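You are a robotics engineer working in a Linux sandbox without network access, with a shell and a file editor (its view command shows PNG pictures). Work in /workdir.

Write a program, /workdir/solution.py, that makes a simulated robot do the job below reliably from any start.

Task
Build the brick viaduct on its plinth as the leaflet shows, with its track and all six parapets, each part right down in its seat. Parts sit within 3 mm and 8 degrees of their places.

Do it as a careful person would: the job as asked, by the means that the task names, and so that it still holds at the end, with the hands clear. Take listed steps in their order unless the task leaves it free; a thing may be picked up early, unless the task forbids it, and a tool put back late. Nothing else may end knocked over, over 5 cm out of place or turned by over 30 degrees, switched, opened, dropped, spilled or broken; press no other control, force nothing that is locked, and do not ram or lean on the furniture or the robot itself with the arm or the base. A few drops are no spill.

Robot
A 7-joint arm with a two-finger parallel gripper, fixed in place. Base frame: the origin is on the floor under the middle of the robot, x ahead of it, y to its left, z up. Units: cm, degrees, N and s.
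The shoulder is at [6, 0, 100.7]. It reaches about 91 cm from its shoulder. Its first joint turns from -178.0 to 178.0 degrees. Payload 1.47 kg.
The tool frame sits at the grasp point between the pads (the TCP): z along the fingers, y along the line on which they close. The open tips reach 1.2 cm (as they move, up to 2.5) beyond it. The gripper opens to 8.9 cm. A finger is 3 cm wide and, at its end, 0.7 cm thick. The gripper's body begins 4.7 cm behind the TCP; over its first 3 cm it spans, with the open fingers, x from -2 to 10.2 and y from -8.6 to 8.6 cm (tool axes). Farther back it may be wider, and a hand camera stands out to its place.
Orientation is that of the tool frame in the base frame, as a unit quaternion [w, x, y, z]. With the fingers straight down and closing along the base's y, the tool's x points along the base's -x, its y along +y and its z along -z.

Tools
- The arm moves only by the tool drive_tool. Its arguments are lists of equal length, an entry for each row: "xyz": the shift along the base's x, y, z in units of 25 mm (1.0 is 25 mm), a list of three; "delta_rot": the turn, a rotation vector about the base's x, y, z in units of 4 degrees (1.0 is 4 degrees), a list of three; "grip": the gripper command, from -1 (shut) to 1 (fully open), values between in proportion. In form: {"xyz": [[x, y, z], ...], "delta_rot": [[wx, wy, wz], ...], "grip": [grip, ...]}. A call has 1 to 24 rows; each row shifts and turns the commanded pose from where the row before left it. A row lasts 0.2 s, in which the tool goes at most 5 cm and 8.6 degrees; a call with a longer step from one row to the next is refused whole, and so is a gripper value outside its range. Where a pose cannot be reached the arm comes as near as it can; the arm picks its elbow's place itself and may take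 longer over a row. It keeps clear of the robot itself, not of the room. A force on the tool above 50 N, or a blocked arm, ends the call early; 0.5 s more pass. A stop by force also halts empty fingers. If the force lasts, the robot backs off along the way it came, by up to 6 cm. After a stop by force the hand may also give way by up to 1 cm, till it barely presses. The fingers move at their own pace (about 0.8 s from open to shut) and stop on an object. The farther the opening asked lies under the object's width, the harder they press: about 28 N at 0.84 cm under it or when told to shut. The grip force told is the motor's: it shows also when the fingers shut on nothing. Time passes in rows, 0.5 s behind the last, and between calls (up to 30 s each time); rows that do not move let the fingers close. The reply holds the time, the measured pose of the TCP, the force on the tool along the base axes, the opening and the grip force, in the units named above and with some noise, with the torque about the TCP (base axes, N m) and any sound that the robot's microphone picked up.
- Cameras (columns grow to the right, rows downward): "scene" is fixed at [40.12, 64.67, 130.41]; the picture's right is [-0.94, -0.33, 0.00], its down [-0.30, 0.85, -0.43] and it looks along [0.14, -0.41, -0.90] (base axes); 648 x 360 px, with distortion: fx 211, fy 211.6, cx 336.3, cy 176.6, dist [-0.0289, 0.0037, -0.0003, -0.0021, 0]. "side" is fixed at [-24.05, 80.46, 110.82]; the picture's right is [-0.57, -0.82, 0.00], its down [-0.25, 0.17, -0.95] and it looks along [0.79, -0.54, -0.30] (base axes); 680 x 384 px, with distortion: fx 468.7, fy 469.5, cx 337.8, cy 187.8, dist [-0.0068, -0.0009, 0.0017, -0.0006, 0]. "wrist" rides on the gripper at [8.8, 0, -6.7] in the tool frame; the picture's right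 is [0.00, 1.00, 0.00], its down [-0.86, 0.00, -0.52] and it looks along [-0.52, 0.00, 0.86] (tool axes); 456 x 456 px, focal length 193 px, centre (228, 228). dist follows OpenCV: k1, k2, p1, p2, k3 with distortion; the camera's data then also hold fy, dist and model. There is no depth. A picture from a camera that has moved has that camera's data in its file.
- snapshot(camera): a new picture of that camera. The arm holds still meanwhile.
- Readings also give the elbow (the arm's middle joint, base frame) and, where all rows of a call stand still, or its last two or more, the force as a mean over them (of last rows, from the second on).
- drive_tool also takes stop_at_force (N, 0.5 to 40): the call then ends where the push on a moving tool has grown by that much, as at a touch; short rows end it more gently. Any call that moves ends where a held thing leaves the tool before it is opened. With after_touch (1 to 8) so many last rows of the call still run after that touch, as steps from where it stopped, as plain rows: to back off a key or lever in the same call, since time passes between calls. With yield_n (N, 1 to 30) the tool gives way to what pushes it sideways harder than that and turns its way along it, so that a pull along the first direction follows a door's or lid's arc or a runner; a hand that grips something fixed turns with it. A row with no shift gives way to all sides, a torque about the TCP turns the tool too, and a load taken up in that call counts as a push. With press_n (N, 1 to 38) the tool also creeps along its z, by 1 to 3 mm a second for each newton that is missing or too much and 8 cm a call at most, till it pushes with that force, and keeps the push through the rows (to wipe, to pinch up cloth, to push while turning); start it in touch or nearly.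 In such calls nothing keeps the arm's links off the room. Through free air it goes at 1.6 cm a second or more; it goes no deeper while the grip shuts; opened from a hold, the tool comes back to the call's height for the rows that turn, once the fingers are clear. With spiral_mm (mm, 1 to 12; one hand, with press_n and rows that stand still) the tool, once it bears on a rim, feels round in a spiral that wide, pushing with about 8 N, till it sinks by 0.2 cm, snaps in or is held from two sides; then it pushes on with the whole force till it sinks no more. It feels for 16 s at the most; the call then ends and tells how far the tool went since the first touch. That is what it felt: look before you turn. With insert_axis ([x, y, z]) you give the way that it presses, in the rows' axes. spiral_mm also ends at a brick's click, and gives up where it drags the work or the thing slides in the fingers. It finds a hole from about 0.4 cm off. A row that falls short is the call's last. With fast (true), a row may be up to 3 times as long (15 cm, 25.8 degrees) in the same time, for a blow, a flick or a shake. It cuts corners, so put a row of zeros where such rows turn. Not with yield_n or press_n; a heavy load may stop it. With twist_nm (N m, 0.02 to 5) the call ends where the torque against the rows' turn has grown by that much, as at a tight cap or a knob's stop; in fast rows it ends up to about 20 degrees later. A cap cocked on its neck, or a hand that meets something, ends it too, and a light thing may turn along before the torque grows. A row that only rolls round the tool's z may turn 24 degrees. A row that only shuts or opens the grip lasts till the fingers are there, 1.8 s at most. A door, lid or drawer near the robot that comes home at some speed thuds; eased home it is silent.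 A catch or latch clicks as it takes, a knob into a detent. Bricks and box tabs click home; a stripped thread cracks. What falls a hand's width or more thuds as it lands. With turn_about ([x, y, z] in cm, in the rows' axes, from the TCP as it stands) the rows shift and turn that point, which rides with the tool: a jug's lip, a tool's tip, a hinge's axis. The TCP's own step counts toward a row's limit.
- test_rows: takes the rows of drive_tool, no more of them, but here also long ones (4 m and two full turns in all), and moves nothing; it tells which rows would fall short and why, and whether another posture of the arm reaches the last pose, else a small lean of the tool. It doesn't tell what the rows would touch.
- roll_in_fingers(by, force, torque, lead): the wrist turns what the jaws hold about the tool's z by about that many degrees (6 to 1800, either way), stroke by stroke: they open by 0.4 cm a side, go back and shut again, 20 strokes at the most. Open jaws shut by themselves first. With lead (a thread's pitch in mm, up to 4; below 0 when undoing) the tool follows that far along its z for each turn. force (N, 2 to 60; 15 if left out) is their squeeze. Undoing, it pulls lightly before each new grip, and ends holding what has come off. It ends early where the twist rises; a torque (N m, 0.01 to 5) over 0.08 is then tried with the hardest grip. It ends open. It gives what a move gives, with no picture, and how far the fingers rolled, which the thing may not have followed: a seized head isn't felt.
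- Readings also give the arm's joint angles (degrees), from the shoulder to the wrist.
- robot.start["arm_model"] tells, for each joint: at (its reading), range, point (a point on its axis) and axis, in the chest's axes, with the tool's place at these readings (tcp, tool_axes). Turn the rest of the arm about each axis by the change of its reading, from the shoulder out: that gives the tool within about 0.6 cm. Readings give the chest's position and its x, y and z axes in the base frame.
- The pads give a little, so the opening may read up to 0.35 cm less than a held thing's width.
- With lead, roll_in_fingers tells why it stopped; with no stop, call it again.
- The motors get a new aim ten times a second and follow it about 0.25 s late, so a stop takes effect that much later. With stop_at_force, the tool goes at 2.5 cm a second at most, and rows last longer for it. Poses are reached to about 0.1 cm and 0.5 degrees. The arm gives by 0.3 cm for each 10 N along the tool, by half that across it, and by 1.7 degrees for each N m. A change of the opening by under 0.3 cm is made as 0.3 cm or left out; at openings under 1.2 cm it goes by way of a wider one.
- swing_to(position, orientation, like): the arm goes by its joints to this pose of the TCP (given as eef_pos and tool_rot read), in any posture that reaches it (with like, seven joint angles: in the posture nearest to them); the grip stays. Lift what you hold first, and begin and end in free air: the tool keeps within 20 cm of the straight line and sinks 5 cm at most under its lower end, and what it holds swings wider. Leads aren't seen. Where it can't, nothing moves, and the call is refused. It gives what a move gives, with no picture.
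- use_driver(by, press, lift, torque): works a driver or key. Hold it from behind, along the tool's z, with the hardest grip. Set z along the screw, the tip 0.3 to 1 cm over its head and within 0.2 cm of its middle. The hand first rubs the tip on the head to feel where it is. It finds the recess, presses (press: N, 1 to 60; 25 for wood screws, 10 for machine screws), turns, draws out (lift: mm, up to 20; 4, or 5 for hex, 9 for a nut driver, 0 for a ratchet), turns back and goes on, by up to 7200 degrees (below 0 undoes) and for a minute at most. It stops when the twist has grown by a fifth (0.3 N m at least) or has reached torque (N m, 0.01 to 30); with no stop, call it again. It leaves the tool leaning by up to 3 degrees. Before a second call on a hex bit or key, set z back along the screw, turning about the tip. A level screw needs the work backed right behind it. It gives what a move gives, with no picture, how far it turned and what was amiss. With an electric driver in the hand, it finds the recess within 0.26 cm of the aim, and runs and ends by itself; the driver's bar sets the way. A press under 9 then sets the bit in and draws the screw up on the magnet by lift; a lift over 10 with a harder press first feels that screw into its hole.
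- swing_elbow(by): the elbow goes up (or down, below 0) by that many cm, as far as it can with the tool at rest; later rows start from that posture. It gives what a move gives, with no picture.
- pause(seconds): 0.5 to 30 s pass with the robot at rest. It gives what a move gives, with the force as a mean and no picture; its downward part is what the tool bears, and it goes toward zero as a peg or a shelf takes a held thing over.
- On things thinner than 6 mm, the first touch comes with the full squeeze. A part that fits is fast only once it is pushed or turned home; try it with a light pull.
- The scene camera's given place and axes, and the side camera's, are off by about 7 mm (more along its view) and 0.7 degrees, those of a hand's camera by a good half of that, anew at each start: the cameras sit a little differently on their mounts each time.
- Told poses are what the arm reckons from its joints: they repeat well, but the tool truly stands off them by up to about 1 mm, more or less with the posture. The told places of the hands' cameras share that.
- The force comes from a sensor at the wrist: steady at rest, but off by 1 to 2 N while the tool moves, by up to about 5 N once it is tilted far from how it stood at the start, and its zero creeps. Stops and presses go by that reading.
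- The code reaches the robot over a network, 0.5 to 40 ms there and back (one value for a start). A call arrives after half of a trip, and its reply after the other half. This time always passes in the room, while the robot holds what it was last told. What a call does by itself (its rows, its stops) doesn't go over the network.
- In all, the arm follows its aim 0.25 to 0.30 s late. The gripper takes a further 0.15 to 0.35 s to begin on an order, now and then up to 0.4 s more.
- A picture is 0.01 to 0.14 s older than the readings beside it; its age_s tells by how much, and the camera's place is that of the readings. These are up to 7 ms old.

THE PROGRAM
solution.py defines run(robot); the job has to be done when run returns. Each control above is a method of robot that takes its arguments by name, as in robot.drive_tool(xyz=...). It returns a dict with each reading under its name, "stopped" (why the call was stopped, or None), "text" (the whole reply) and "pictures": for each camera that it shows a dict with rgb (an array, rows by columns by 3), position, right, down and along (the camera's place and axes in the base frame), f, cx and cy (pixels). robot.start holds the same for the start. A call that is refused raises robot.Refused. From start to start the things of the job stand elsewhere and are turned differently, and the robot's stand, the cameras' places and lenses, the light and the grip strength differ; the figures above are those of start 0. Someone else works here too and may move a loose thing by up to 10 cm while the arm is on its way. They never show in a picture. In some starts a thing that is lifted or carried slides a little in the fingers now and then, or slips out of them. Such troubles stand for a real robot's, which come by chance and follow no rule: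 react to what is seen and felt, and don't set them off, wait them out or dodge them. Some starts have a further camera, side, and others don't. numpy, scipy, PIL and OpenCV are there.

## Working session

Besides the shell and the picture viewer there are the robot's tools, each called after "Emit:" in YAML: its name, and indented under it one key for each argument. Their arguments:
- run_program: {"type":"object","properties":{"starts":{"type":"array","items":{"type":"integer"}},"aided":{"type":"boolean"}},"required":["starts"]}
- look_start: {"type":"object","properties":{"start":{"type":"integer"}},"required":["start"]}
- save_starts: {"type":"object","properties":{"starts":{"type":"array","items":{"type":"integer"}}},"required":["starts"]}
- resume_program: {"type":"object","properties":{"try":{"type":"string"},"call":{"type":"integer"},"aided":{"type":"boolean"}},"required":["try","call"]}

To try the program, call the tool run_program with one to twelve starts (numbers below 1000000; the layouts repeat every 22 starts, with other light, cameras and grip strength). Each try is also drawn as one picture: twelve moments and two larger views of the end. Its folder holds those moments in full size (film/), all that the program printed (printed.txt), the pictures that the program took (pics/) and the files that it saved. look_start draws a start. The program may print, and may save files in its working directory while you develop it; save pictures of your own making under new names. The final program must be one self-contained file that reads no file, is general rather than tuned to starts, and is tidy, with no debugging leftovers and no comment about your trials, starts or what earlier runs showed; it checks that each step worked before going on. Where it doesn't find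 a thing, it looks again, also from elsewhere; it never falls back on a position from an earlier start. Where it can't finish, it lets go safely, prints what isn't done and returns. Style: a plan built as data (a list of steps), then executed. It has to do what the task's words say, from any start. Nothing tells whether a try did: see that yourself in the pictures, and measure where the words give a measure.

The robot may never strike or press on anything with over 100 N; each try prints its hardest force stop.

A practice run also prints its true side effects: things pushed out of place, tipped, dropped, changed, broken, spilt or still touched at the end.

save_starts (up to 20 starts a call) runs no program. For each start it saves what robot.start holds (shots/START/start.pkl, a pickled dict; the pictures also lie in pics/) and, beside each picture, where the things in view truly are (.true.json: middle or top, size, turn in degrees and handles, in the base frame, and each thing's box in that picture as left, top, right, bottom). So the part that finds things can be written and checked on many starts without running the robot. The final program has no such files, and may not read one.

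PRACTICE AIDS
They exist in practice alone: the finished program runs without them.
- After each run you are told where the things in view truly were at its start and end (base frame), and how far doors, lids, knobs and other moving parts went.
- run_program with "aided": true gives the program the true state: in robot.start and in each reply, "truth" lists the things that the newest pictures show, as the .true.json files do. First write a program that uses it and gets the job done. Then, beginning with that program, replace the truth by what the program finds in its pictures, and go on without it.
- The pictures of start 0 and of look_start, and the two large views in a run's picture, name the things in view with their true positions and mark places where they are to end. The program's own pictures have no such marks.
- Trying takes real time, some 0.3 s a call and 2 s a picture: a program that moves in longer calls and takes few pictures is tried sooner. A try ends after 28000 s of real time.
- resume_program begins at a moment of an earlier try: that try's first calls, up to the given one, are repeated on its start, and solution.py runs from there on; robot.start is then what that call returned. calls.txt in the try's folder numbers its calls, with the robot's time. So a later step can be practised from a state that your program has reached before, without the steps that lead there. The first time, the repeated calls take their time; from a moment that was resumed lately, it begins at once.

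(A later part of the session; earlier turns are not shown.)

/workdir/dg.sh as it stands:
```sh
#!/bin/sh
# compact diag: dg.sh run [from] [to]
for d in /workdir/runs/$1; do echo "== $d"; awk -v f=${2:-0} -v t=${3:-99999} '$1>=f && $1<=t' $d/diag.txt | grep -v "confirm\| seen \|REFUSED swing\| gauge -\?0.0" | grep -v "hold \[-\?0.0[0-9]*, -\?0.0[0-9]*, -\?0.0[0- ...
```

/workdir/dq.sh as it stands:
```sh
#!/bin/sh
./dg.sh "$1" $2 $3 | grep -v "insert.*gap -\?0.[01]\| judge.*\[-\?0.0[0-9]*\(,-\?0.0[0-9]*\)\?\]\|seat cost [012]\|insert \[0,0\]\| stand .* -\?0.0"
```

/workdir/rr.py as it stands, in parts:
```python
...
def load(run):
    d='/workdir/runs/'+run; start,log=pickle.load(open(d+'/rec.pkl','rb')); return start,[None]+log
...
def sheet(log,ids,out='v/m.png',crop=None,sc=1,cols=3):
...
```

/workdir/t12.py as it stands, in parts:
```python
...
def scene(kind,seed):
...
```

```bash
cd /workdir; ./dg.sh 024_start119 100 207; python rr.py 024_start119 205-268; ls runs/024_start119 runs/024_start119/film
```

```text
== /workdir/runs/024_start119
 109 211 insert [0,0] gap -0.02 seat [-0.04,-0.01]
 117 221 judge pie(-4.5,0.02,6.85 y0 t0) 0 [-0.03] e[-0.14,-0.0,0.03] t0
 117 221 P pie(-23.3,7.69,5.45 y86 t0) seat cost 0.7 w4.9 o6.7 t0>0 sq1
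 133 244 insert [0,0] gap 1.34 seat [0.01,-0.0]
 135 244 hold [0.01,-0.0,0.64] [-0.1,0.6,0.0] [0.97,0.64,0.92,1.02,0.87] e[-0.15,0.01,-0.11] t1
 138 249 insert [0,1] gap -0.08 seat [-0.05,-0.0]
 146 259 judge pie(4.4,-0.02,6.85 y-0 t0) 0 [-0.01] e[-0.14,0.04,0.03] t0
 146 259 P arc(31.4,-2.02,2.40 y-0 t0) seat cost 0.7 w4.0 o5.8 t0>0 sq1
 162 285 insert [0,0] gap 0.11 seat [-0.01,0.04]
 170 296 judge arc(-9.0,0.07,9.95 y0 t0) 0 [-0.03] e[-0.12,-0.03,-0.07] t0
 170 296 P arc(23.4,-0.52,2.40 y100 t0) seat cost 1.9 w4.0 o4.7 t0>0 sq1
 184 318 hold [-0.09,-0.0,0.28] [0.0,-0.3,0.0] [0.95,0.65,0.78,1.03,0.62,0.89] e[-0.14,0.0,0.04] t0
 188 326 insert [0,0] gap 0.1 seat [-0.04,0.0]
 196 336 judge arc(0.0,0.04,9.95 y180 t0) 0 [-0.02] e[-0.09,0.03,-0.07] t0
 207 352 P arc(43.1,6.11,1.57 y41 t9) seat cost 3.6 w4.0 o5.8 t23>32 sq1
205 snapshot
206 swing  t352 [84.11, -8.16, 87.76] w 8.84 0.0 F [0.2, 0.3, 0.2]  
207 snapshot
208 drive d[0.0, 0.0, 0.0] n1 g5.80  t354 [84.11, -8.14, 87.75] w 5.76 0.1 F [-0.1, 0.3, 0.2]  
209 swing  t355 [83.92, -1.22, 84.59] w 5.76 0.2 F [-0.1, 0.3, 0.1]  
210 snapshot
211 drive d[-0.04, -0.01, 0.0] n1 g5.80  t356 [83.91, -1.18, 84.57] w 5.76 0.0 F [0.0, 0.3, 0.2]  
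212 drive d[1.55, -0.09, -3.69] n10 g5.80 5 t359 [85.46, -1.36, 80.85] w 5.76 0.0 F [0.0, 0.4, 0.5]  
213 drive d[0.0, 0.0, 0.0] n1 g2.70  t360 [85.45, -1.35, 80.88] w 4.0 28.6 F [-0.3, 0.3, 0.3]  
214 drive d[0.0, 0.0, 1.5] n4 g2.70 20 t361 [85.44, -1.32, 82.45] w 4.0 27.9 F [0.0, 0.4, -0.5]  
215 drive d[-1.4, 0.02, 16.0] n6 g2.70  t363 [84.07, -1.27, 98.35] w 4.0 28.2 F [0.1, 0.5, -0.6]  
216 swing  t365 [78.82, 6.45, 98.36] w 2.64 0.0 F [-1.0, -2.1, 2.0] the held thing left the tool;  
217 drive d[-1.64, 0.48, 3.62] n4 g2.70  t366 [77.3, 7.55, 102.33] w 2.64 0.0 F [-0.4, 0.1, 0.1]  
218 drive d[0.0, 0.0, 0.0] n1 g8.89  t368 [77.32, 7.54, 102.35] w 8.88 0.2 F [-0.1, 0.4, 0.1]  
219 swing  t372 [74.39, 2.79, 89.74] w 8.88 0.0 F [-0.1, 0.3, 0.2]  
220 snapshot
221 swing  t374 [74.88, -2.48, 85.61] w 8.88 0.0 F [0.4, 0.3, 0.0]  
222 snapshot
223 swing  t376 [78.76, -1.89, 88.18] w 8.88 0.1 F [-0.1, 0.6, 0.2]  
224 snapshot
225 drive d[0.0, 0.0, 0.0] n1 g5.80  t379 [78.74, -1.95, 88.12] w 5.8 0.1 F [0.0, 0.3, 0.1]  
226 swing  t381 [79.6, 4.98, 87.31] w 5.8 0.1 F [-0.3, 0.6, 0.2]  
227 drive d[0.0, 0.0, -4.0] n2 g5.80  t382 [79.69, 4.98, 83.54] w 5.8 0.1 F [0.0, 0.5, 0.6]  
228 snapshot
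229 drive d[0.02, 0.02, 0.03] n1 g5.80  t383 [79.66, 4.98, 83.3] w 5.8 0.0 F [-0.2, 0.3, 0.1]  
230 drive d[1.32, -0.33, -3.76] n10 g5.80 5 t385 [80.99, 4.66, 79.52] w 5.76 0.0 F [-0.1, 0.4, 0.2]  
231 drive d[0.0, 0.0, 0.0] n1 g2.70  t386 [80.98, 4.64, 79.51] w 3.96 28.1 F [-0.1, 0.4, 0.2]  
232 drive d[0.0, 0.0, 1.5] n4 g2.70 20 t388 [80.98, 4.74, 81.03] w 3.96 28.0 F [0.0, 0.2, -0.8]  
233 drive d[0.0, 0.0, 16.0] n6 g2.70  t390 [80.94, 4.66, 97.02] w 3.96 27.9 F [-0.2, 0.4, -0.8]  
234 swing  t392 [58.31, 18.74, 96.99] w 3.96 28.1 F [-0.2, 0.3, -0.7]  
235 drive d[0.0, 0.0, -3.83] n8 g2.70 6 t394 [58.42, 18.72, 93.27] w 3.96 28.4 F [-0.3, 0.2, -0.5]  
236 snapshot
237 drive d[-0.0, 0.02, 0.01] n1 g2.70  t395 [58.42, 18.74, 93.26] w 3.96 28.6 F [-0.2, 0.3, -0.6]  
238 drive d[0.0, 0.0, -5.2] n18 g2.70 2.5 t399 [58.39, 18.73, 88.02] w 3.96 27.6 F [-0.3, 0.2, -0.6]  
239 drive d[0.0, 0.0, -1.4] n12 g2.70 2.5 t402 [58.4, 18.75, 87.12] w 3.96 28.0 F [-0.3, 0.0, 0.8] stopped in row 11: the force o 
240 drive d[0.0, 0.0, 0.0] n1 g4.86  t403 [58.4, 18.75, 87.12] w 4.91 0.1 F [-0.2, 0.3, 0.4]  
241 drive d[-0.97, 0.98, 3.75] n4 g4.86  t404 [57.39, 19.77, 90.91] w 4.91 0.1 F [-0.3, 0.1, 0.1]  
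242 snapshot
243 drive d[1.28, -1.21, 0.39] n4 g4.86  t406 [58.71, 18.58, 91.23] w 4.91 0.0 F [-0.3, 0.2, 0.0]  
244 drive d[0.0, 0.0, 0.0] n1 g0.00  t407 [58.7, 18.58, 91.23] w 0.0 22.9 F [-0.2, 0.1, 0.1]  
245 drive d[0.0, 0.0, -0.75] n3 g0.00 2.5 t408 [58.71, 18.5, 90.5] w 0.0 23.0 F [0.0, 0.3, 0.1]  
246 drive d[0.0, 0.0, -1.4] n12 g0.00 2.5 t411 [58.71, 18.56, 89.49] w 0.0 22.1 F [-0.3, 0.2, 0.7] stopped in row 11: the force o 
247 drive d[0.0, 0.0, 3.0] n1 g0.00  t412 [58.7, 18.54, 92.47] w 0.0 22.4 F [-0.3, 0.2, 0.1]  
248 drive d[0.0, 0.0, 0.0] n1 g7.40  t415 [58.69, 18.53, 92.45] w 7.36 0.0 F [-0.2, 0.2, 0.0]  
249 drive d[0.0, 0.0, 1.21] n1 g7.40  t415 [58.65, 18.52, 93.65] w 7.36 0.1 F [-0.2, 0.2, 0.1]  
250 swing  t418 [10.15, 39.35, 93.68] w 7.36 0.1 F [-0.3, 0.3, 0.2]  
251 drive d[0.0, 0.0, -12.0] n4 g7.40  t420 [10.09, 39.29, 81.69] w 7.36 0.1 F [-0.1, 0.4, 0.1]  
252 snapshot
253 drive d[-0.04, -0.03, 0.0] n1 g7.40  t421 [10.1, 39.29, 81.69] w 7.36 0.1 F [-0.1, 0.2, 0.0]  
254 drive d[-0.0, -0.01, -4.0] n11 g7.40 5 t424 [10.08, 39.33, 77.76] w 7.36 0.0 F [-0.3, 0.4, 0.4]  
255 drive d[0.0, 0.0, 0.0] n1 g4.30  t425 [10.07, 39.32, 77.76] w 5.6 27.8 F [-0.4, 0.3, 0.5]  
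256 drive d[0.0, 0.0, 1.5] n4 g4.30 20 t427 [10.05, 39.27, 79.3] w 5.6 28.0 F [-0.2, 0.1, -0.4]  
257 drive d[0.0, 0.0, 16.0] n6 g4.30  t429 [10.11, 39.21, 95.27] w 5.6 27.7 F [-0.2, 0.2, -0.5]  
258 swing  t432 [49.36, 27.77, 94.97] w 4.28 0.1 F [0.5, -1.5, -0.5] the held thing left the tool;  
259 drive d[0.0, 0.01, 4.0] n4 g4.30  t433 [49.06, 28.12, 99.03] w 4.28 0.1 F [-0.2, 0.2, 0.1]  
260 drive d[0.0, 0.0, 0.0] n1 g8.89  t435 [49.07, 28.13, 99.04] w 8.88 0.0 F [-0.2, 0.3, 0.0]  
261 swing  t436 [48.21, 27.65, 95.27] w 8.88 0.0 F [-0.9, 0.2, 0.0]  
262 snapshot
263 swing  t442 [48.22, 27.45, 95.3] w 8.88 0.0 F [-0.2, 0.0, 0.1]  
264 snapshot
265 swing  t444 [50.54, 27.94, 95.34] w 8.88 0.0 F [-0.3, 0.2, 0.1]  
266 snapshot
267 swing  t448 [69.29, -6.07, 95.27] w 8.88 0.0 F [0.0, 0.2, 0.3]  
268 snapshot

runs/024_start119:
__pycache__
calls.txt
diag.txt
film
film.png
pics
printed.txt
rec.pkl
solution.py
states.pkl
via_used.py

runs/024_start119/film:
00_0s.png
01_40s.png
02_119s.png
03_171s.png
04_237s.png
05_368s.png
06_508s.png
07_797s.png
08_933s.png
09_1093s.png
10_1346s.png
11_1551s.png
```

```bash
cd /workdir; python -c "
import rr
s,l=rr.load('024_start119'); rr.sheet(l,[207,220,222,224,262,264,266,272,276],sc=1.2)"; python rr.py 024_start119 268-296 | grep -v snapshot
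```

```text
269 swing  t450 [73.21, -10.58, 95.29] w 8.88 0.1 F [-0.2, 0.2, 0.0]  
271 swing  t452 [78.91, 1.61, 93.65] w 8.88 0.0 F [-0.3, 0.3, -0.5]  
273 swing  t455 [73.85, 0.37, 95.3] w 8.88 0.1 F [-0.2, 0.2, -0.2]  
275 swing  t457 [68.91, -4.22, 95.35] w 8.88 0.0 F [0.0, 0.4, 0.1]  
277 swing  t464 [44.01, 15.29, 95.3] w 8.88 0.0 F [0.1, 0.2, -0.1]  
279 swing  t468 [51.66, 21.0, 95.31] w 8.88 0.2 F [-0.2, 0.2, 0.0]  
281 swing  t472 [20.63, 42.94, 95.25] w 8.88 0.0 F [0.0, 0.1, 0.1]  
283 swing  t478 [27.4, 43.3, 95.31] w 8.88 0.0 F [-0.1, 0.3, 0.0]  
285 swing  t480 [27.72, 47.81, 95.3] w 8.88 0.1 F [-0.2, 0.0, 0.0]  
287 swing  t483 [22.87, 51.29, 95.21] w 8.88 0.1 F [0.0, 0.3, 0.1]  
289 swing  t485 [17.97, 46.66, 95.3] w 8.88 0.0 F [-0.1, 0.4, 0.0]  
291 swing  t490 [46.03, 31.09, 95.29] w 8.88 0.0 F [0.0, 0.1, 0.0]  
292 drive d[0.0, 0.0, -4.0] n2 g8.89  t491 [45.94, 31.15, 91.22] w 8.88 0.1 F [0.0, 0.1, -0.3]  
293 drive d[0.0, 0.0, 0.0] n1 g0.00  t493 [45.93, 31.14, 91.27] w 0.0 20.5 F [-0.1, 0.2, 0.1]  
294 drive d[0.0, 0.0, -0.75] n3 g0.00 2.5 t494 [45.97, 31.21, 90.75] w 0.0 21.9 F [-0.2, 0.3, 1.0] stopped in row 3: the force on 
295 drive d[0.0, 0.0, 3.0] n1 g0.00  t495 [45.95, 31.16, 93.71] w 0.0 20.8 F [-0.2, 0.6, 0.3]  
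296 drive d[0.0, 0.0, 0.0] n1 g1.20  t496 [45.98, 31.17, 93.75] w 1.2 0.1 F [-0.1, 0.3, 0.1]  
```

View /workdir/v/m.png

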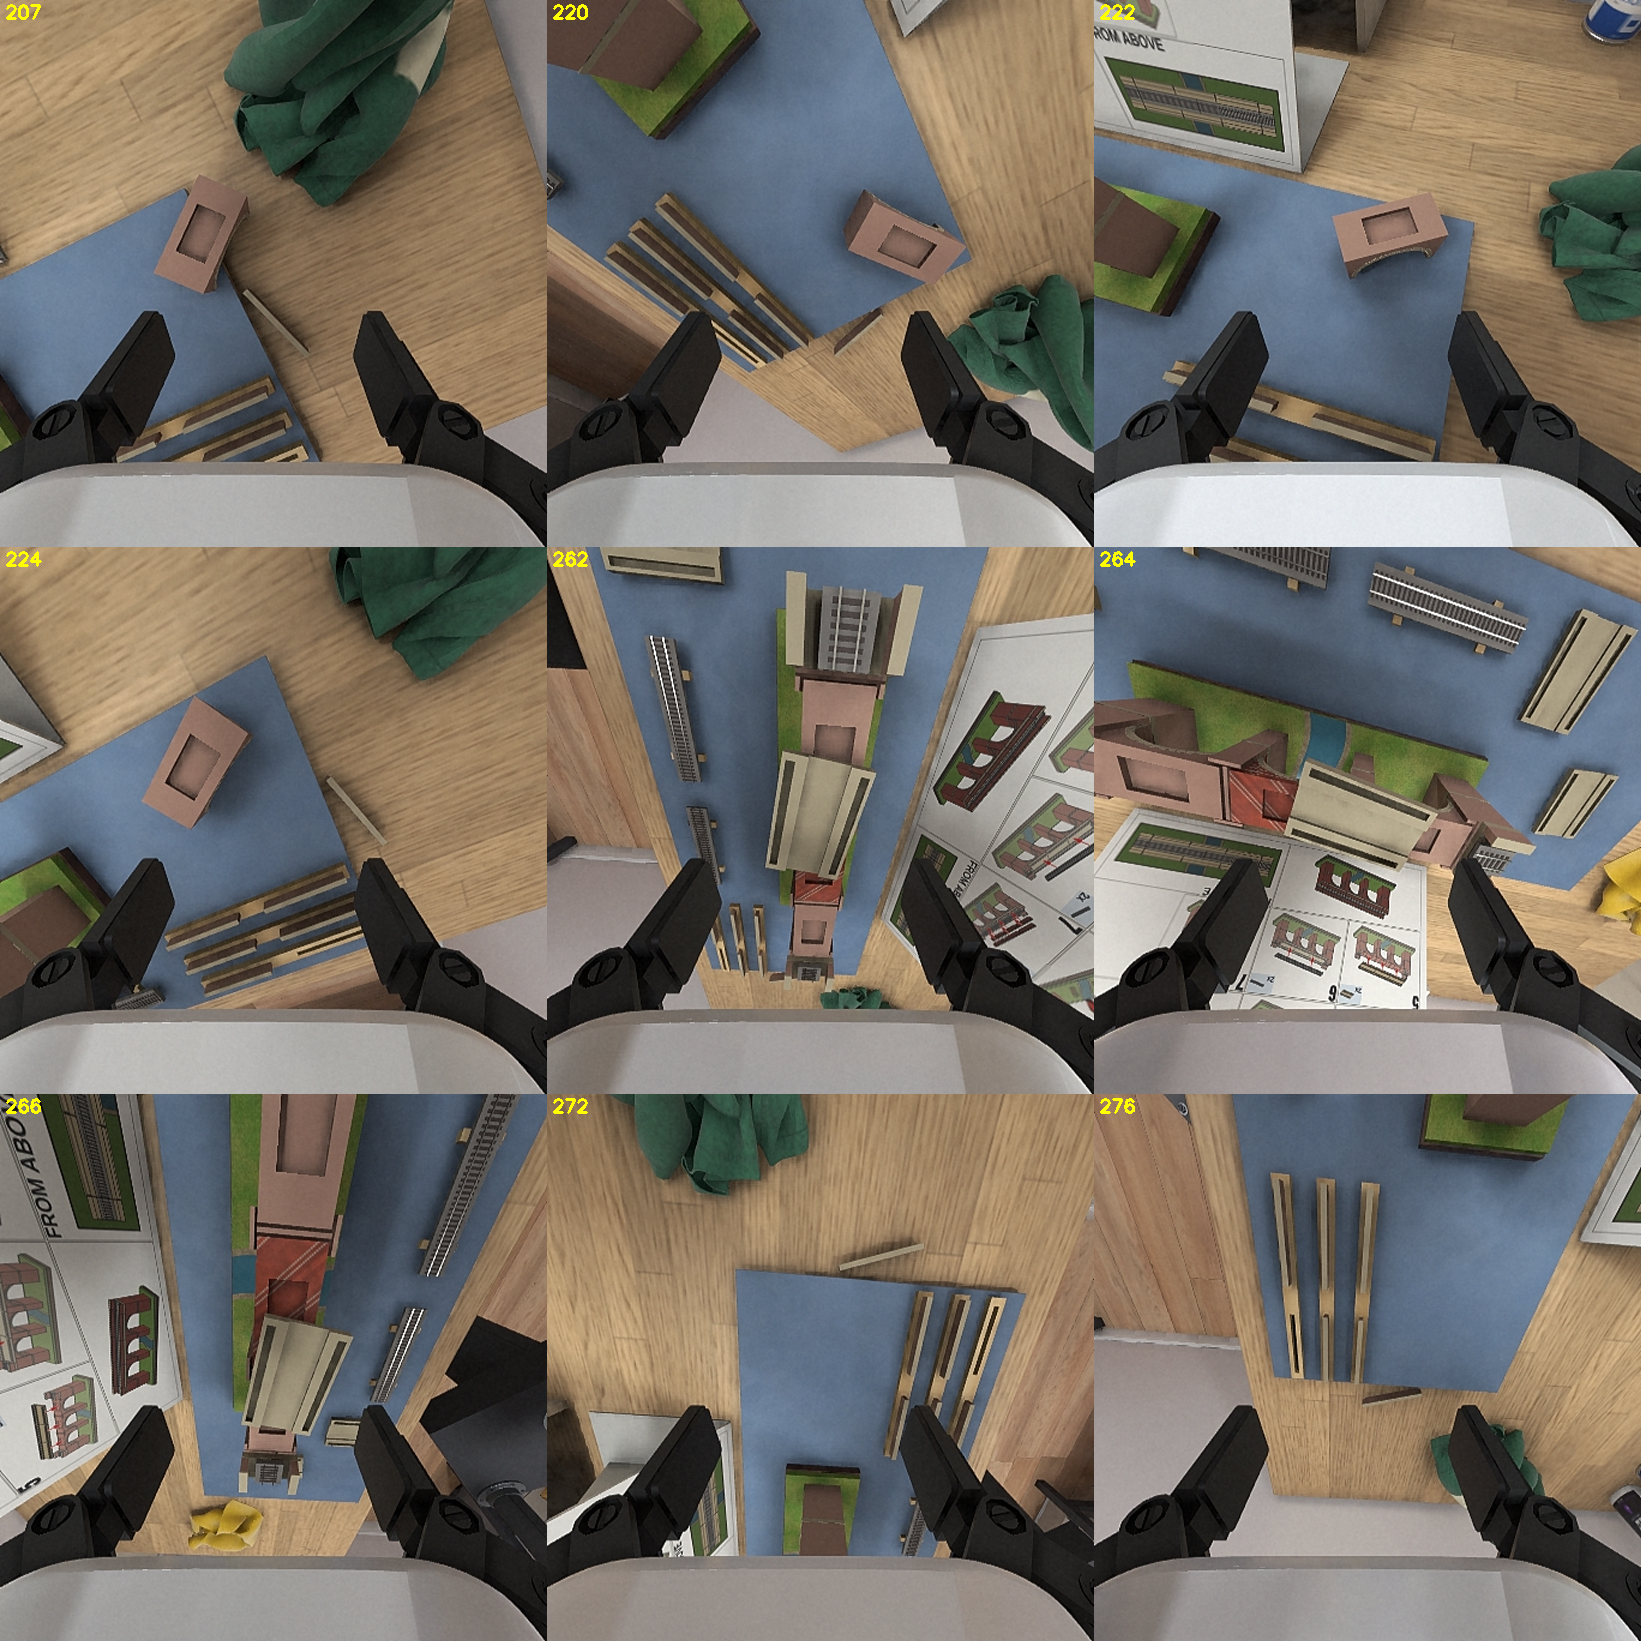

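```bash
cd /workdir; ./dq.sh 024_start110 | head -20; cat devrun.py
```

```text
== /workdir/runs/024_start110
 169 290 P arc(30.9,4.08,2.40 y6 t0) seat cost 3.1 w4.0 o5.8 t32>32 sq1
 205 344 P arc(43.3,-1.81,1.78 y58 t9) arc(-33.00,5.50,2.40 y30 t0) cost 3.3 w4.0 o5.8 t35>44 sq1
 311 512 P dec(-44.9,-13.04,-0.26 y85 t14) dec(-36.00,-12.00,0.99 y70 t14) cost 13.4 w7.0 o8.8 t45>45 sq0
 318 524 !! the fingers missed a deck
 328 539 P dec(-44.6,-12.95,-0.17 y101 t14) seat cost 3.5 w5.6 o6.3 t15>10 sq1
 363 592 STOP the held thing left the tool; the commanded pose is now the measured one
 363 592 !! a track has left the fingers
 371 604 MISSING ['track']
 395 638 MISSING ['track']
 405 654 judge tra(-6.8,0.02,13.30 y0 t0) 0 [-inf,-inf] 
 443 710 judge tra(6.7,0.04,13.30 y0 t0) 0 [-inf,-inf] 
 443 710 !! no track is in sight
 470 748 MISSING ['track']
 478 763 judge tra(6.7,0.04,13.30 y0 t0) 0 [-inf,-inf] 
 478 763 !! no track is in sight
 507 802 MISSING ['track']
 515 816 judge tra(6.7,0.04,13.30 y0 t0) 0 [-inf,-inf] 
 515 816 !! no track is in sight
 544 859 MISSING ['track']
"""dev wrapper: records calls, prints diagnostics"""
import sys,os,pickle,time,traceback,shutil
import numpy as np
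KN={'viaduct abutment':'abutment','viaduct pier':'pier','viaduct arch':'arch','deck slab':'deck','viaduct track':'track','parapet wall':'parapet'}
LIMITS={'setbacks':7,'sim':1300}
class Cap(Exception): pass
class Rec:
    def __init__(s,r): s.r=r; s.start=r.start; s.Refused=r.Refused; s.log=[]; s.truth=[]; s.t=0; s.n=0
    def __getattr__(s,name):
        def call(**k):
            s.n+=1
            if s.t-s.start['t']>LIMITS['sim']: raise Cap()
            try: out=getattr(s.r,name)(**k)
            except s.r.Refused as e: s.log.append((name,k,str(e))); s.note('REFUSED',name,str(e)[:150]); raise
            s.t=out.get('t',s.t)
            if out.get('stopped') and 'as was asked' not in out['stopped']: s.note('STOP',out['stopped'][:150])
            if name=='snapshot': s.truth=out.get('truth') or []
            s.log.append((name,k,out)); return out
        return call
    def note(s,*a):
        with open('diag.txt','a') as f: print('%4d %4.0f'%(s.n,s.t),*a,file=f)
def hook(via,rec):
    B={}; init=via.Builder.__init__
    def ini(self,robot): init(self,robot); B['b']=self
    via.Builder.__init__=ini
    r=lambda a,n=2:np.round(a,n).tolist()
    def loc(b):
        w=B['b'].world; l=via.invert(w.site)@b.pose
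        return '%s(%.2f,%.2f,%.2f y%.0f t%.0f)'%(b.kind[:3],*via.apply(l,b.shape.middle),np.degrees(np.arctan2(l[1,0],l[0,0])),via.tilt_of(l[:3,2]))
    def err(b):
        c=[t for t in rec.truth if KN.get(t['name'])==b.kind]
        if not c: return ''
        t=min(c,key=lambda t:np.linalg.norm(t['centre']-b.middle)); d=(b.middle-t['centre'])@B['b'].world.site[:3,:3]
        return 'e%s t%s'%(str(r(d)).replace(' ',''),t['tilt']) if np.linalg.norm(d)<3 else ''
    def dbg(what,*a):
        if not isinstance(what,str): rec.note('   confirm',loc(a[0]),r(what.quality(a[0])),err(a[0])); return
        if what=='hold':
            d=via.apply(a[1].pose,a[1].shape.middle)-via.apply(a[0].pose,a[0].shape.middle); rec.note('  hold',r(d),r(via.turn_between(a[0].pose,a[1].pose),1),r(a[2]),err(a[1].at(B['b'].hand.pose@a[1].pose)))
        elif what=='sight': rec.note('  sight',r(a[1].middle-a[0].middle),r(a[2]),err(a[1]))
        elif what=='insert': rec.note('  insert',a[1],'gap',r(a[2]),'seat',r((via.invert(B['b'].world.site@a[0].place)@a[4])[:2,3]))
        elif what=='judge': rec.note('  judge',loc(a[1]),r(a[2]),r(a[3]),err(a[1]))
        elif what=='plan':
            w=B['b'].world; rec.plans[rec.n]=dict(state(w),step=a[0].name,body=(a[1].kind,a[1].pose))
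            t=a[2]
            if isinstance(t,via.Drag): rec.note('PLAN',a[0].name,loc(t.body),'drag',r(t.move@w.site[:3,:3],1)[:2],'t%.0f'%via.tilt_of(-t.tool[:3,2])); return
            a=(a[0],t.body if t else a[1]); rec.note('PLAN',a[0].name,loc(a[1]),t and '%s cost %.1f w%.1f o%.1f t%.0f>%.0f sq%d'%('seat' if t.seats else loc(a[1].at(t.goal)),t.cost,t.grasp.width,t.opening,via.tilt_of(-(a[1].pose@t.grasp.pose)[:3,2]),via.tilt_of(-(t.goal@t.grasp.pose)[:3,2]),t.grasp.square))
        else: rec.note(what,*[loc(x) if hasattr(x,'kind') and hasattr(x,'pose') else x for x in a])
    via.DEBUG=dbg; rec.plans={}; rec.reviews={}
    def state(w): return dict(site=w.site,mount=w.mount,palette=w.palette,loose=[(b.kind,b.pose) for b in w.loose],seated={n:(b.kind,b.pose) for n,b in w.seated.items()})
    look=via.Hand.look; review=via.World.review
    def lk(self,mount): v=look(self,mount); v.call=rec.n; return v
    def rv(self,views,area,suspect=None):
        rec.reviews[rec.n]=dict(state(self),views=[v.call for v in views],area=area,suspect=suspect and (suspect.kind,suspect.pose))
        t=time.process_time(); review(self,views,area,suspect)
        if self.missing(): rec.note('MISSING',self.missing())
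        rec.reviews[rec.n]['after']=[(b.kind,b.pose) for b in self.loose]
    via.Hand.look=lk; via.World.review=rv
    def pr(*a):
        (B.get('n',0)<6 or 'not done' in str(a)) and print(*a); rec.note('!!',*a); B['n']=B.get('n',0)+1
        if B['n']>=LIMITS['setbacks']: raise Cap()
    via.print=pr
    return B
def run(robot,main=None):
    shutil.copy('/workdir/via.py','via_used.py'); sys.path.insert(0,os.getcwd()); import via_used as via
    rec=Rec(robot); B=hook(via,rec); t0=time.time()
    try: (main(via,rec) if main else via.run(rec))
    except Cap: print('CAP')
    except Exception: print(traceback.format_exc()[-900:]); rec.note(traceback.format_exc())
    finally:
        import cv2
        for _,_,o in rec.log:
            for p in (o.get('pictures') or {}).values() if isinstance(o,dict) else (): p['rgb']=cv2.imencode('.png',p['rgb'])[1]
        pickle.dump((robot.start,rec.log),open('rec.pkl','wb')); st=dict(robot.start); st.pop('pictures',None); pickle.dump((st,rec.plans,rec.reviews),open('states.pkl','wb'))
        print('calls',rec.n,'sim',round(rec.t),'real',round(time.time()-t0),'cpu',round(time.process_time()))
```

```bash
cd /workdir; python rr.py 024_start110 360-371; python -c "
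import rr
s,l=rr.load('024_start110'); rr.sheet(l,[367,369,371,382,384,410],sc=1.2)"
```

```text
360 drive d[0.0, 0.0, 0.0] n1 g1.20  t587 [42.39, 26.9, 78.61] w 2.49 28.1 F [-0.3, -0.6, 0.7]  
361 drive d[0.0, 0.0, 1.5] n4 g1.20 20 t588 [42.38, 26.86, 80.11] w 2.49 27.9 F [-0.3, -0.7, 0.5]  
362 drive d[0.0, 0.0, 16.0] n6 g1.20  t590 [42.38, 26.89, 96.16] w 2.49 28.6 F [-0.1, -0.2, 0.4]  
363 swing  t592 [54.31, 36.47, 95.79] w 1.17 0.0 F [-0.3, -0.4, 0.6] the held thing left the tool;  
364 drive d[0.03, -0.0, 4.0] n4 g1.20  t593 [54.26, 36.45, 99.85] w 1.17 0.0 F [-0.4, -0.3, 0.9]  
365 drive d[0.0, 0.0, 0.0] n1 g8.89  t595 [54.25, 36.46, 99.85] w 8.89 0.0 F [-0.3, -0.4, 0.8]  
366 swing  t596 [52.56, 36.76, 101.84] w 8.89 0.0 F [-0.2, -0.2, 0.9]  
367 snapshot
368 swing  t602 [52.83, 35.57, 101.85] w 8.89 0.1 F [-0.3, -0.2, 0.9]  
369 snapshot
370 swing  t604 [56.01, 36.16, 101.8] w 8.89 0.0 F [-0.2, -0.3, 0.7]  
371 snapshot
```

View /workdir/v/m.png

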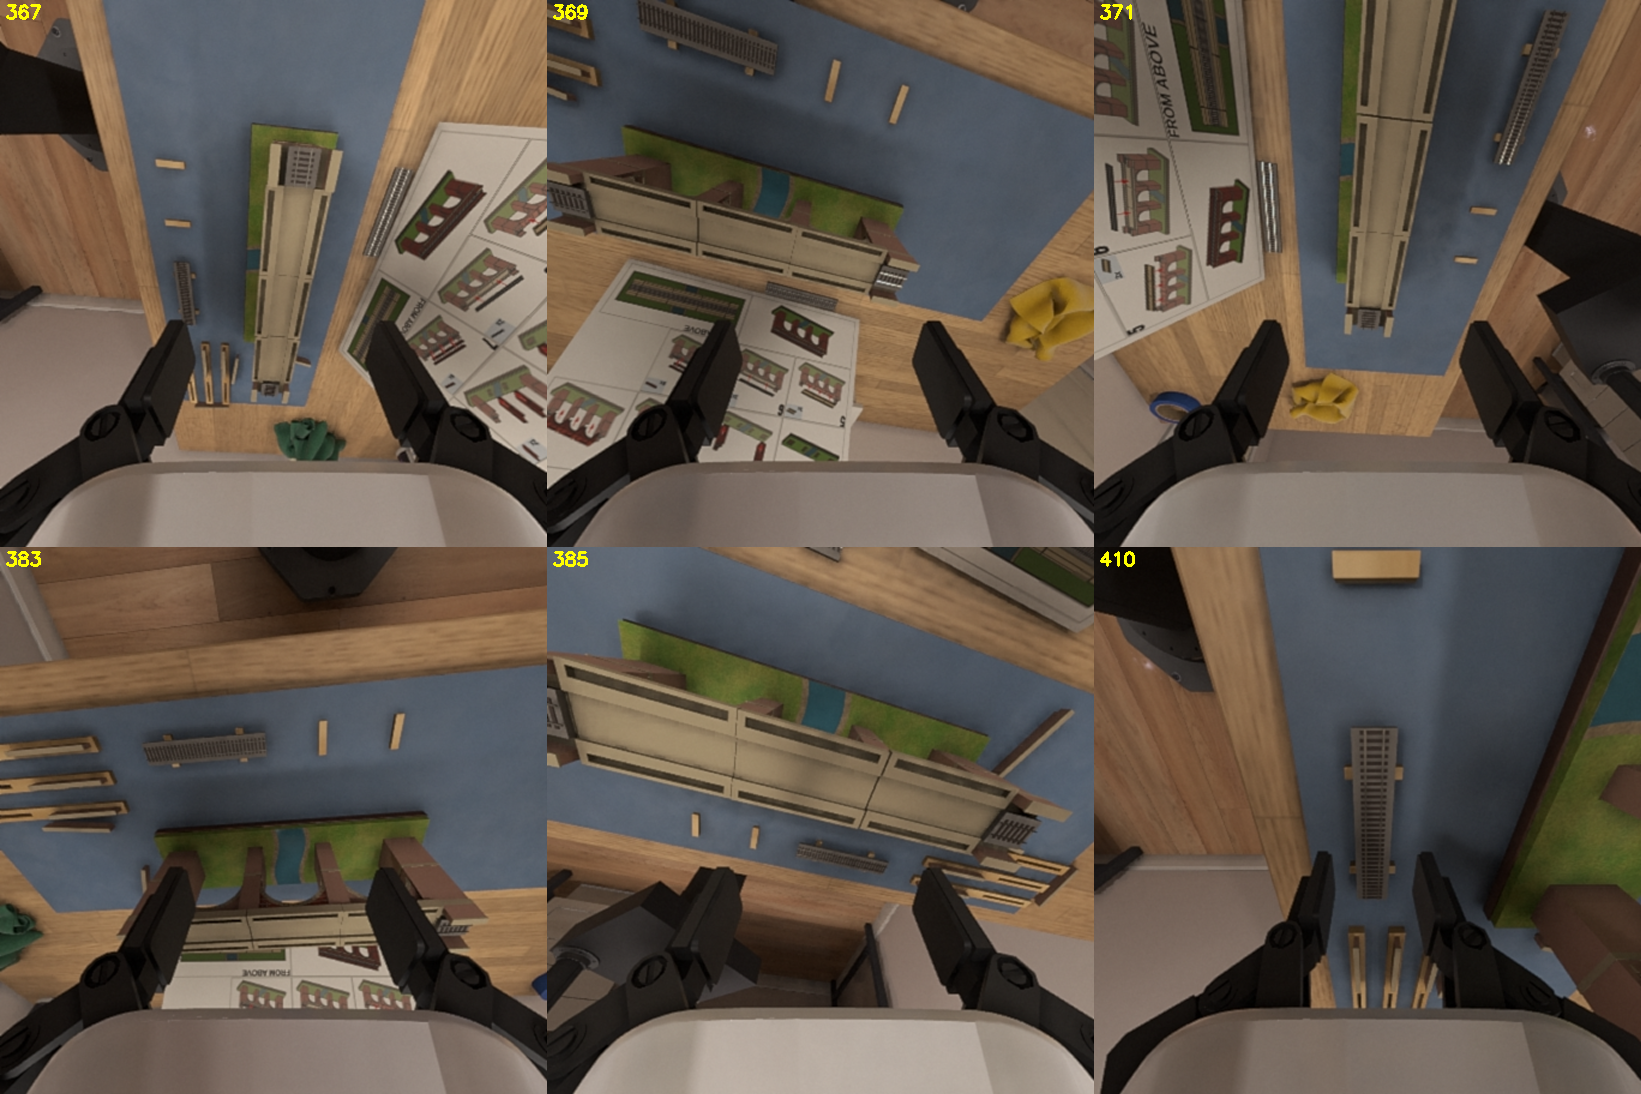

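```bash
cd /workdir; cat q8.py | head -30; python - <<'E'
import json,glob
t=json.load(open(sorted(glob.glob('shots/110/pics/*scene.true.json'))[0]))
for x in (t if isinstance(t,list) else t['things']): print(x)
E
```

```text
import pickle,glob,json,os
from via import *
SITES={}
def true_site(s):
    # from the two tracks on their stands
    T={}
    for f in glob.glob(f'shots/{s%22}/pics/*.true.json'):
        d=json.load(open(f)); d=d if isinstance(d,list) else d.get('things',d)
        for t in d:
            if t['name']=='viaduct track': T[tuple(np.round(t['centre']))]=np.array(t['centre'])
    a,b=list(T.values())[:2]; x=unit(b-a); site=shift((a+b)/2)@spin(Z,np.degrees(np.arctan2(x[1],x[0])))
    if site[:2,1]@site[:2,3]<0: site=site@spin(Z,180)
    return site@shift(0,15.5,-1.1)
def med(v,site,xs,ys,z):
    p=apply(site,np.array(list(itertools.product(xs,ys,[z])),float)); p=p[v.shows(p)]
    if len(p)<12: return None
    c=v.at(v.chroma,p); return np.median(c.real)+1j*np.median(c.imag)
if __name__=='__main__':
  R={}
  for s in sorted(int(d) for d in os.listdir('shots')):
    st=pickle.load(open(f'shots/{s}/start.pkl','rb')); site=true_site(s)
    for n,p in st['pictures'].items():
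        v=wrist_view(p,st,CAMERA_MOUNT) if n=='wrist' else fixed_view(p)
        r=[med(v,site,range(-17,18,2),(-11,-9,-7),0),med(v,site,[x for x in range(-17,18,2) if abs(x)>3],(-3.5,3.5),2.2),med(v,site,range(-30,30,3),(-23,),-1.2)]
        if None not in r[:2]: R.setdefault(n,[]).append((s,*[np.nan if x is None else x for x in r]))
  for n,r in R.items():
    r=np.array(r); print(n,len(r))
    for k,nm in ((1,'board'),(2,'lawn'),(3,'table')): print('  ',nm,np.nanpercentile(r[:,k].real,(0,5,50,95,100)).round(2),np.nanpercentile(r[:,k].imag,(0,5,50,95,100)).round(2),'lean',np.nanpercentile(r[:,k].imag-r[:,k].real,(0,5,50,95,100)).round(2),'sum',np.nanpercentile(r[:,k].imag+r[:,k].real,(0,50,100)).round(2))
    if n=='wrist':
        o=np.argsort((r[:,1].real+r[:,1].imag)); print([(int(x[0].real),np.round(x[1],2),round(abs(x[2]-x[1]),2)) for x in r[np.r_[o[:3],o[-4:]]]])
{'name': 'viaduct abutment', 'centre': [33.4, 64.2, 81.6], 'size': [4.0, 5.2, 12.9], 'yaw': 90.0, 'tilt': 0, 'foot_top_z': [75.2, 88.1], 'box': [329, 145, 341, 175]}
{'name': 'viaduct pier', 'centre': [33.5, 51.1, 80.6], 'size': [2.0, 4.9, 10.9], 'yaw': 60.0, 'tilt': 0, 'foot_top_z': [75.2, 86.1], 'box': [332, 159, 345, 188]}
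{'name': 'viaduct track', 'centre': [42.4, 26.9, 76.3], 'size': [13.5, 2.5, 0.8], 'yaw': -45.0, 'tilt': 0, 'foot_top_z': [75.9, 76.7], 'box': [353, 204, 391, 221]}
{'name': 'viaduct abutment', 'centre': [40.8, 48.3, 81.6], 'size': [4.0, 5.2, 12.9], 'yaw': 165.0, 'tilt': 0, 'foot_top_z': [75.2, 88.1], 'box': [352, 155, 364, 190]}
{'name': 'viaduct pier', 'centre': [45.8, 53.6, 80.6], 'size': [2.0, 4.9, 10.9], 'yaw': -92.0, 'tilt': 0, 'foot_top_z': [75.2, 86.1], 'box': [363, 156, 374, 183]}
{'name': 'viaduct track', 'centre': [54.4, 14.8, 76.3], 'size': [13.5, 2.5, 0.8], 'yaw': -45.0, 'tilt': 0, 'foot_top_z': [75.9, 76.7], 'box': [396, 220, 441, 240]}
{'name': 'viaduct arch', 'centre': [84.1, 12.9, 77.6], 'size': [8.3, 4.0, 4.8], 'yaw': 141.0, 'tilt': 0, 'foot_top_z': [75.2, 80.0], 'box': [498, 210, 530, 227]}
{'name': 'deck slab', 'centre': [19.3, 53.0, 75.7], 'size': [8.9, 5.6, 1.2], 'yaw': 26.0, 'tilt': 22, 'foot_top_z': [73.6, 77.9], 'box': [292, 179, 316, 189]}
{'name': 'parapet wall', 'centre': [65.5, 1.7, 76.4], 'size': [8.8, 0.6, 1.7], 'yaw': -45.0, 'tilt': 0, 'foot_top_z': [75.5, 77.2], 'box': [457, 244, 490, 261]}
{'name': 'parapet wall', 'centre': [79.4, 19.2, 76.0], 'size': [8.8, 0.6, 1.7], 'yaw': -153.0, 'tilt': 0, 'foot_top_z': [75.2, 76.9], 'box': [478, 212, 495, 224]}
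{'name': 'viaduct arch', 'centre': [88.8, -0.1, 77.0], 'size': [8.3, 4.0, 4.8], 'yaw': -167.0, 'tilt': 9, 'foot_top_z': [74.0, 80.0], 'box': [536, 237, 576, 262]}
{'name': 'deck slab', 'centre': [26.0, 43.9, 75.8], 'size': [8.9, 5.6, 1.2], 'yaw': -98.0, 'tilt': 0, 'foot_top_z': [75.2, 76.4], 'box': [312, 186, 329, 199]}
{'name': 'parapet wall', 'centre': [68.3, 4.5, 76.4], 'size': [8.8, 0.6, 1.7], 'yaw': -45.0, 'tilt': 0, 'foot_top_z': [75.5, 77.2], 'box': [462, 237, 495, 254]}
{'name': 'parapet wall', 'centre': [82.1, -9.0, 74.8], 'size': [8.8, 0.6, 1.7], 'yaw': -130.0, 'tilt': 0, 'foot_top_z': [74.0, 75.7], 'box': [553, 267, 558, 292]}
{'name': 'viaduct arch', 'centre': [80.3, 8.1, 77.6], 'size': [8.3, 4.0, 4.8], 'yaw': -45.0, 'tilt': 0, 'foot_top_z': [75.2, 80.0], 'box': [492, 218, 529, 248]}
{'name': 'deck slab', 'centre': [33.9, 37.5, 75.8], 'size': [8.9, 5.6, 1.2], 'yaw': 45.0, 'tilt': 0, 'foot_top_z': [75.2, 76.4], 'box': [329, 192, 357, 207]}
```

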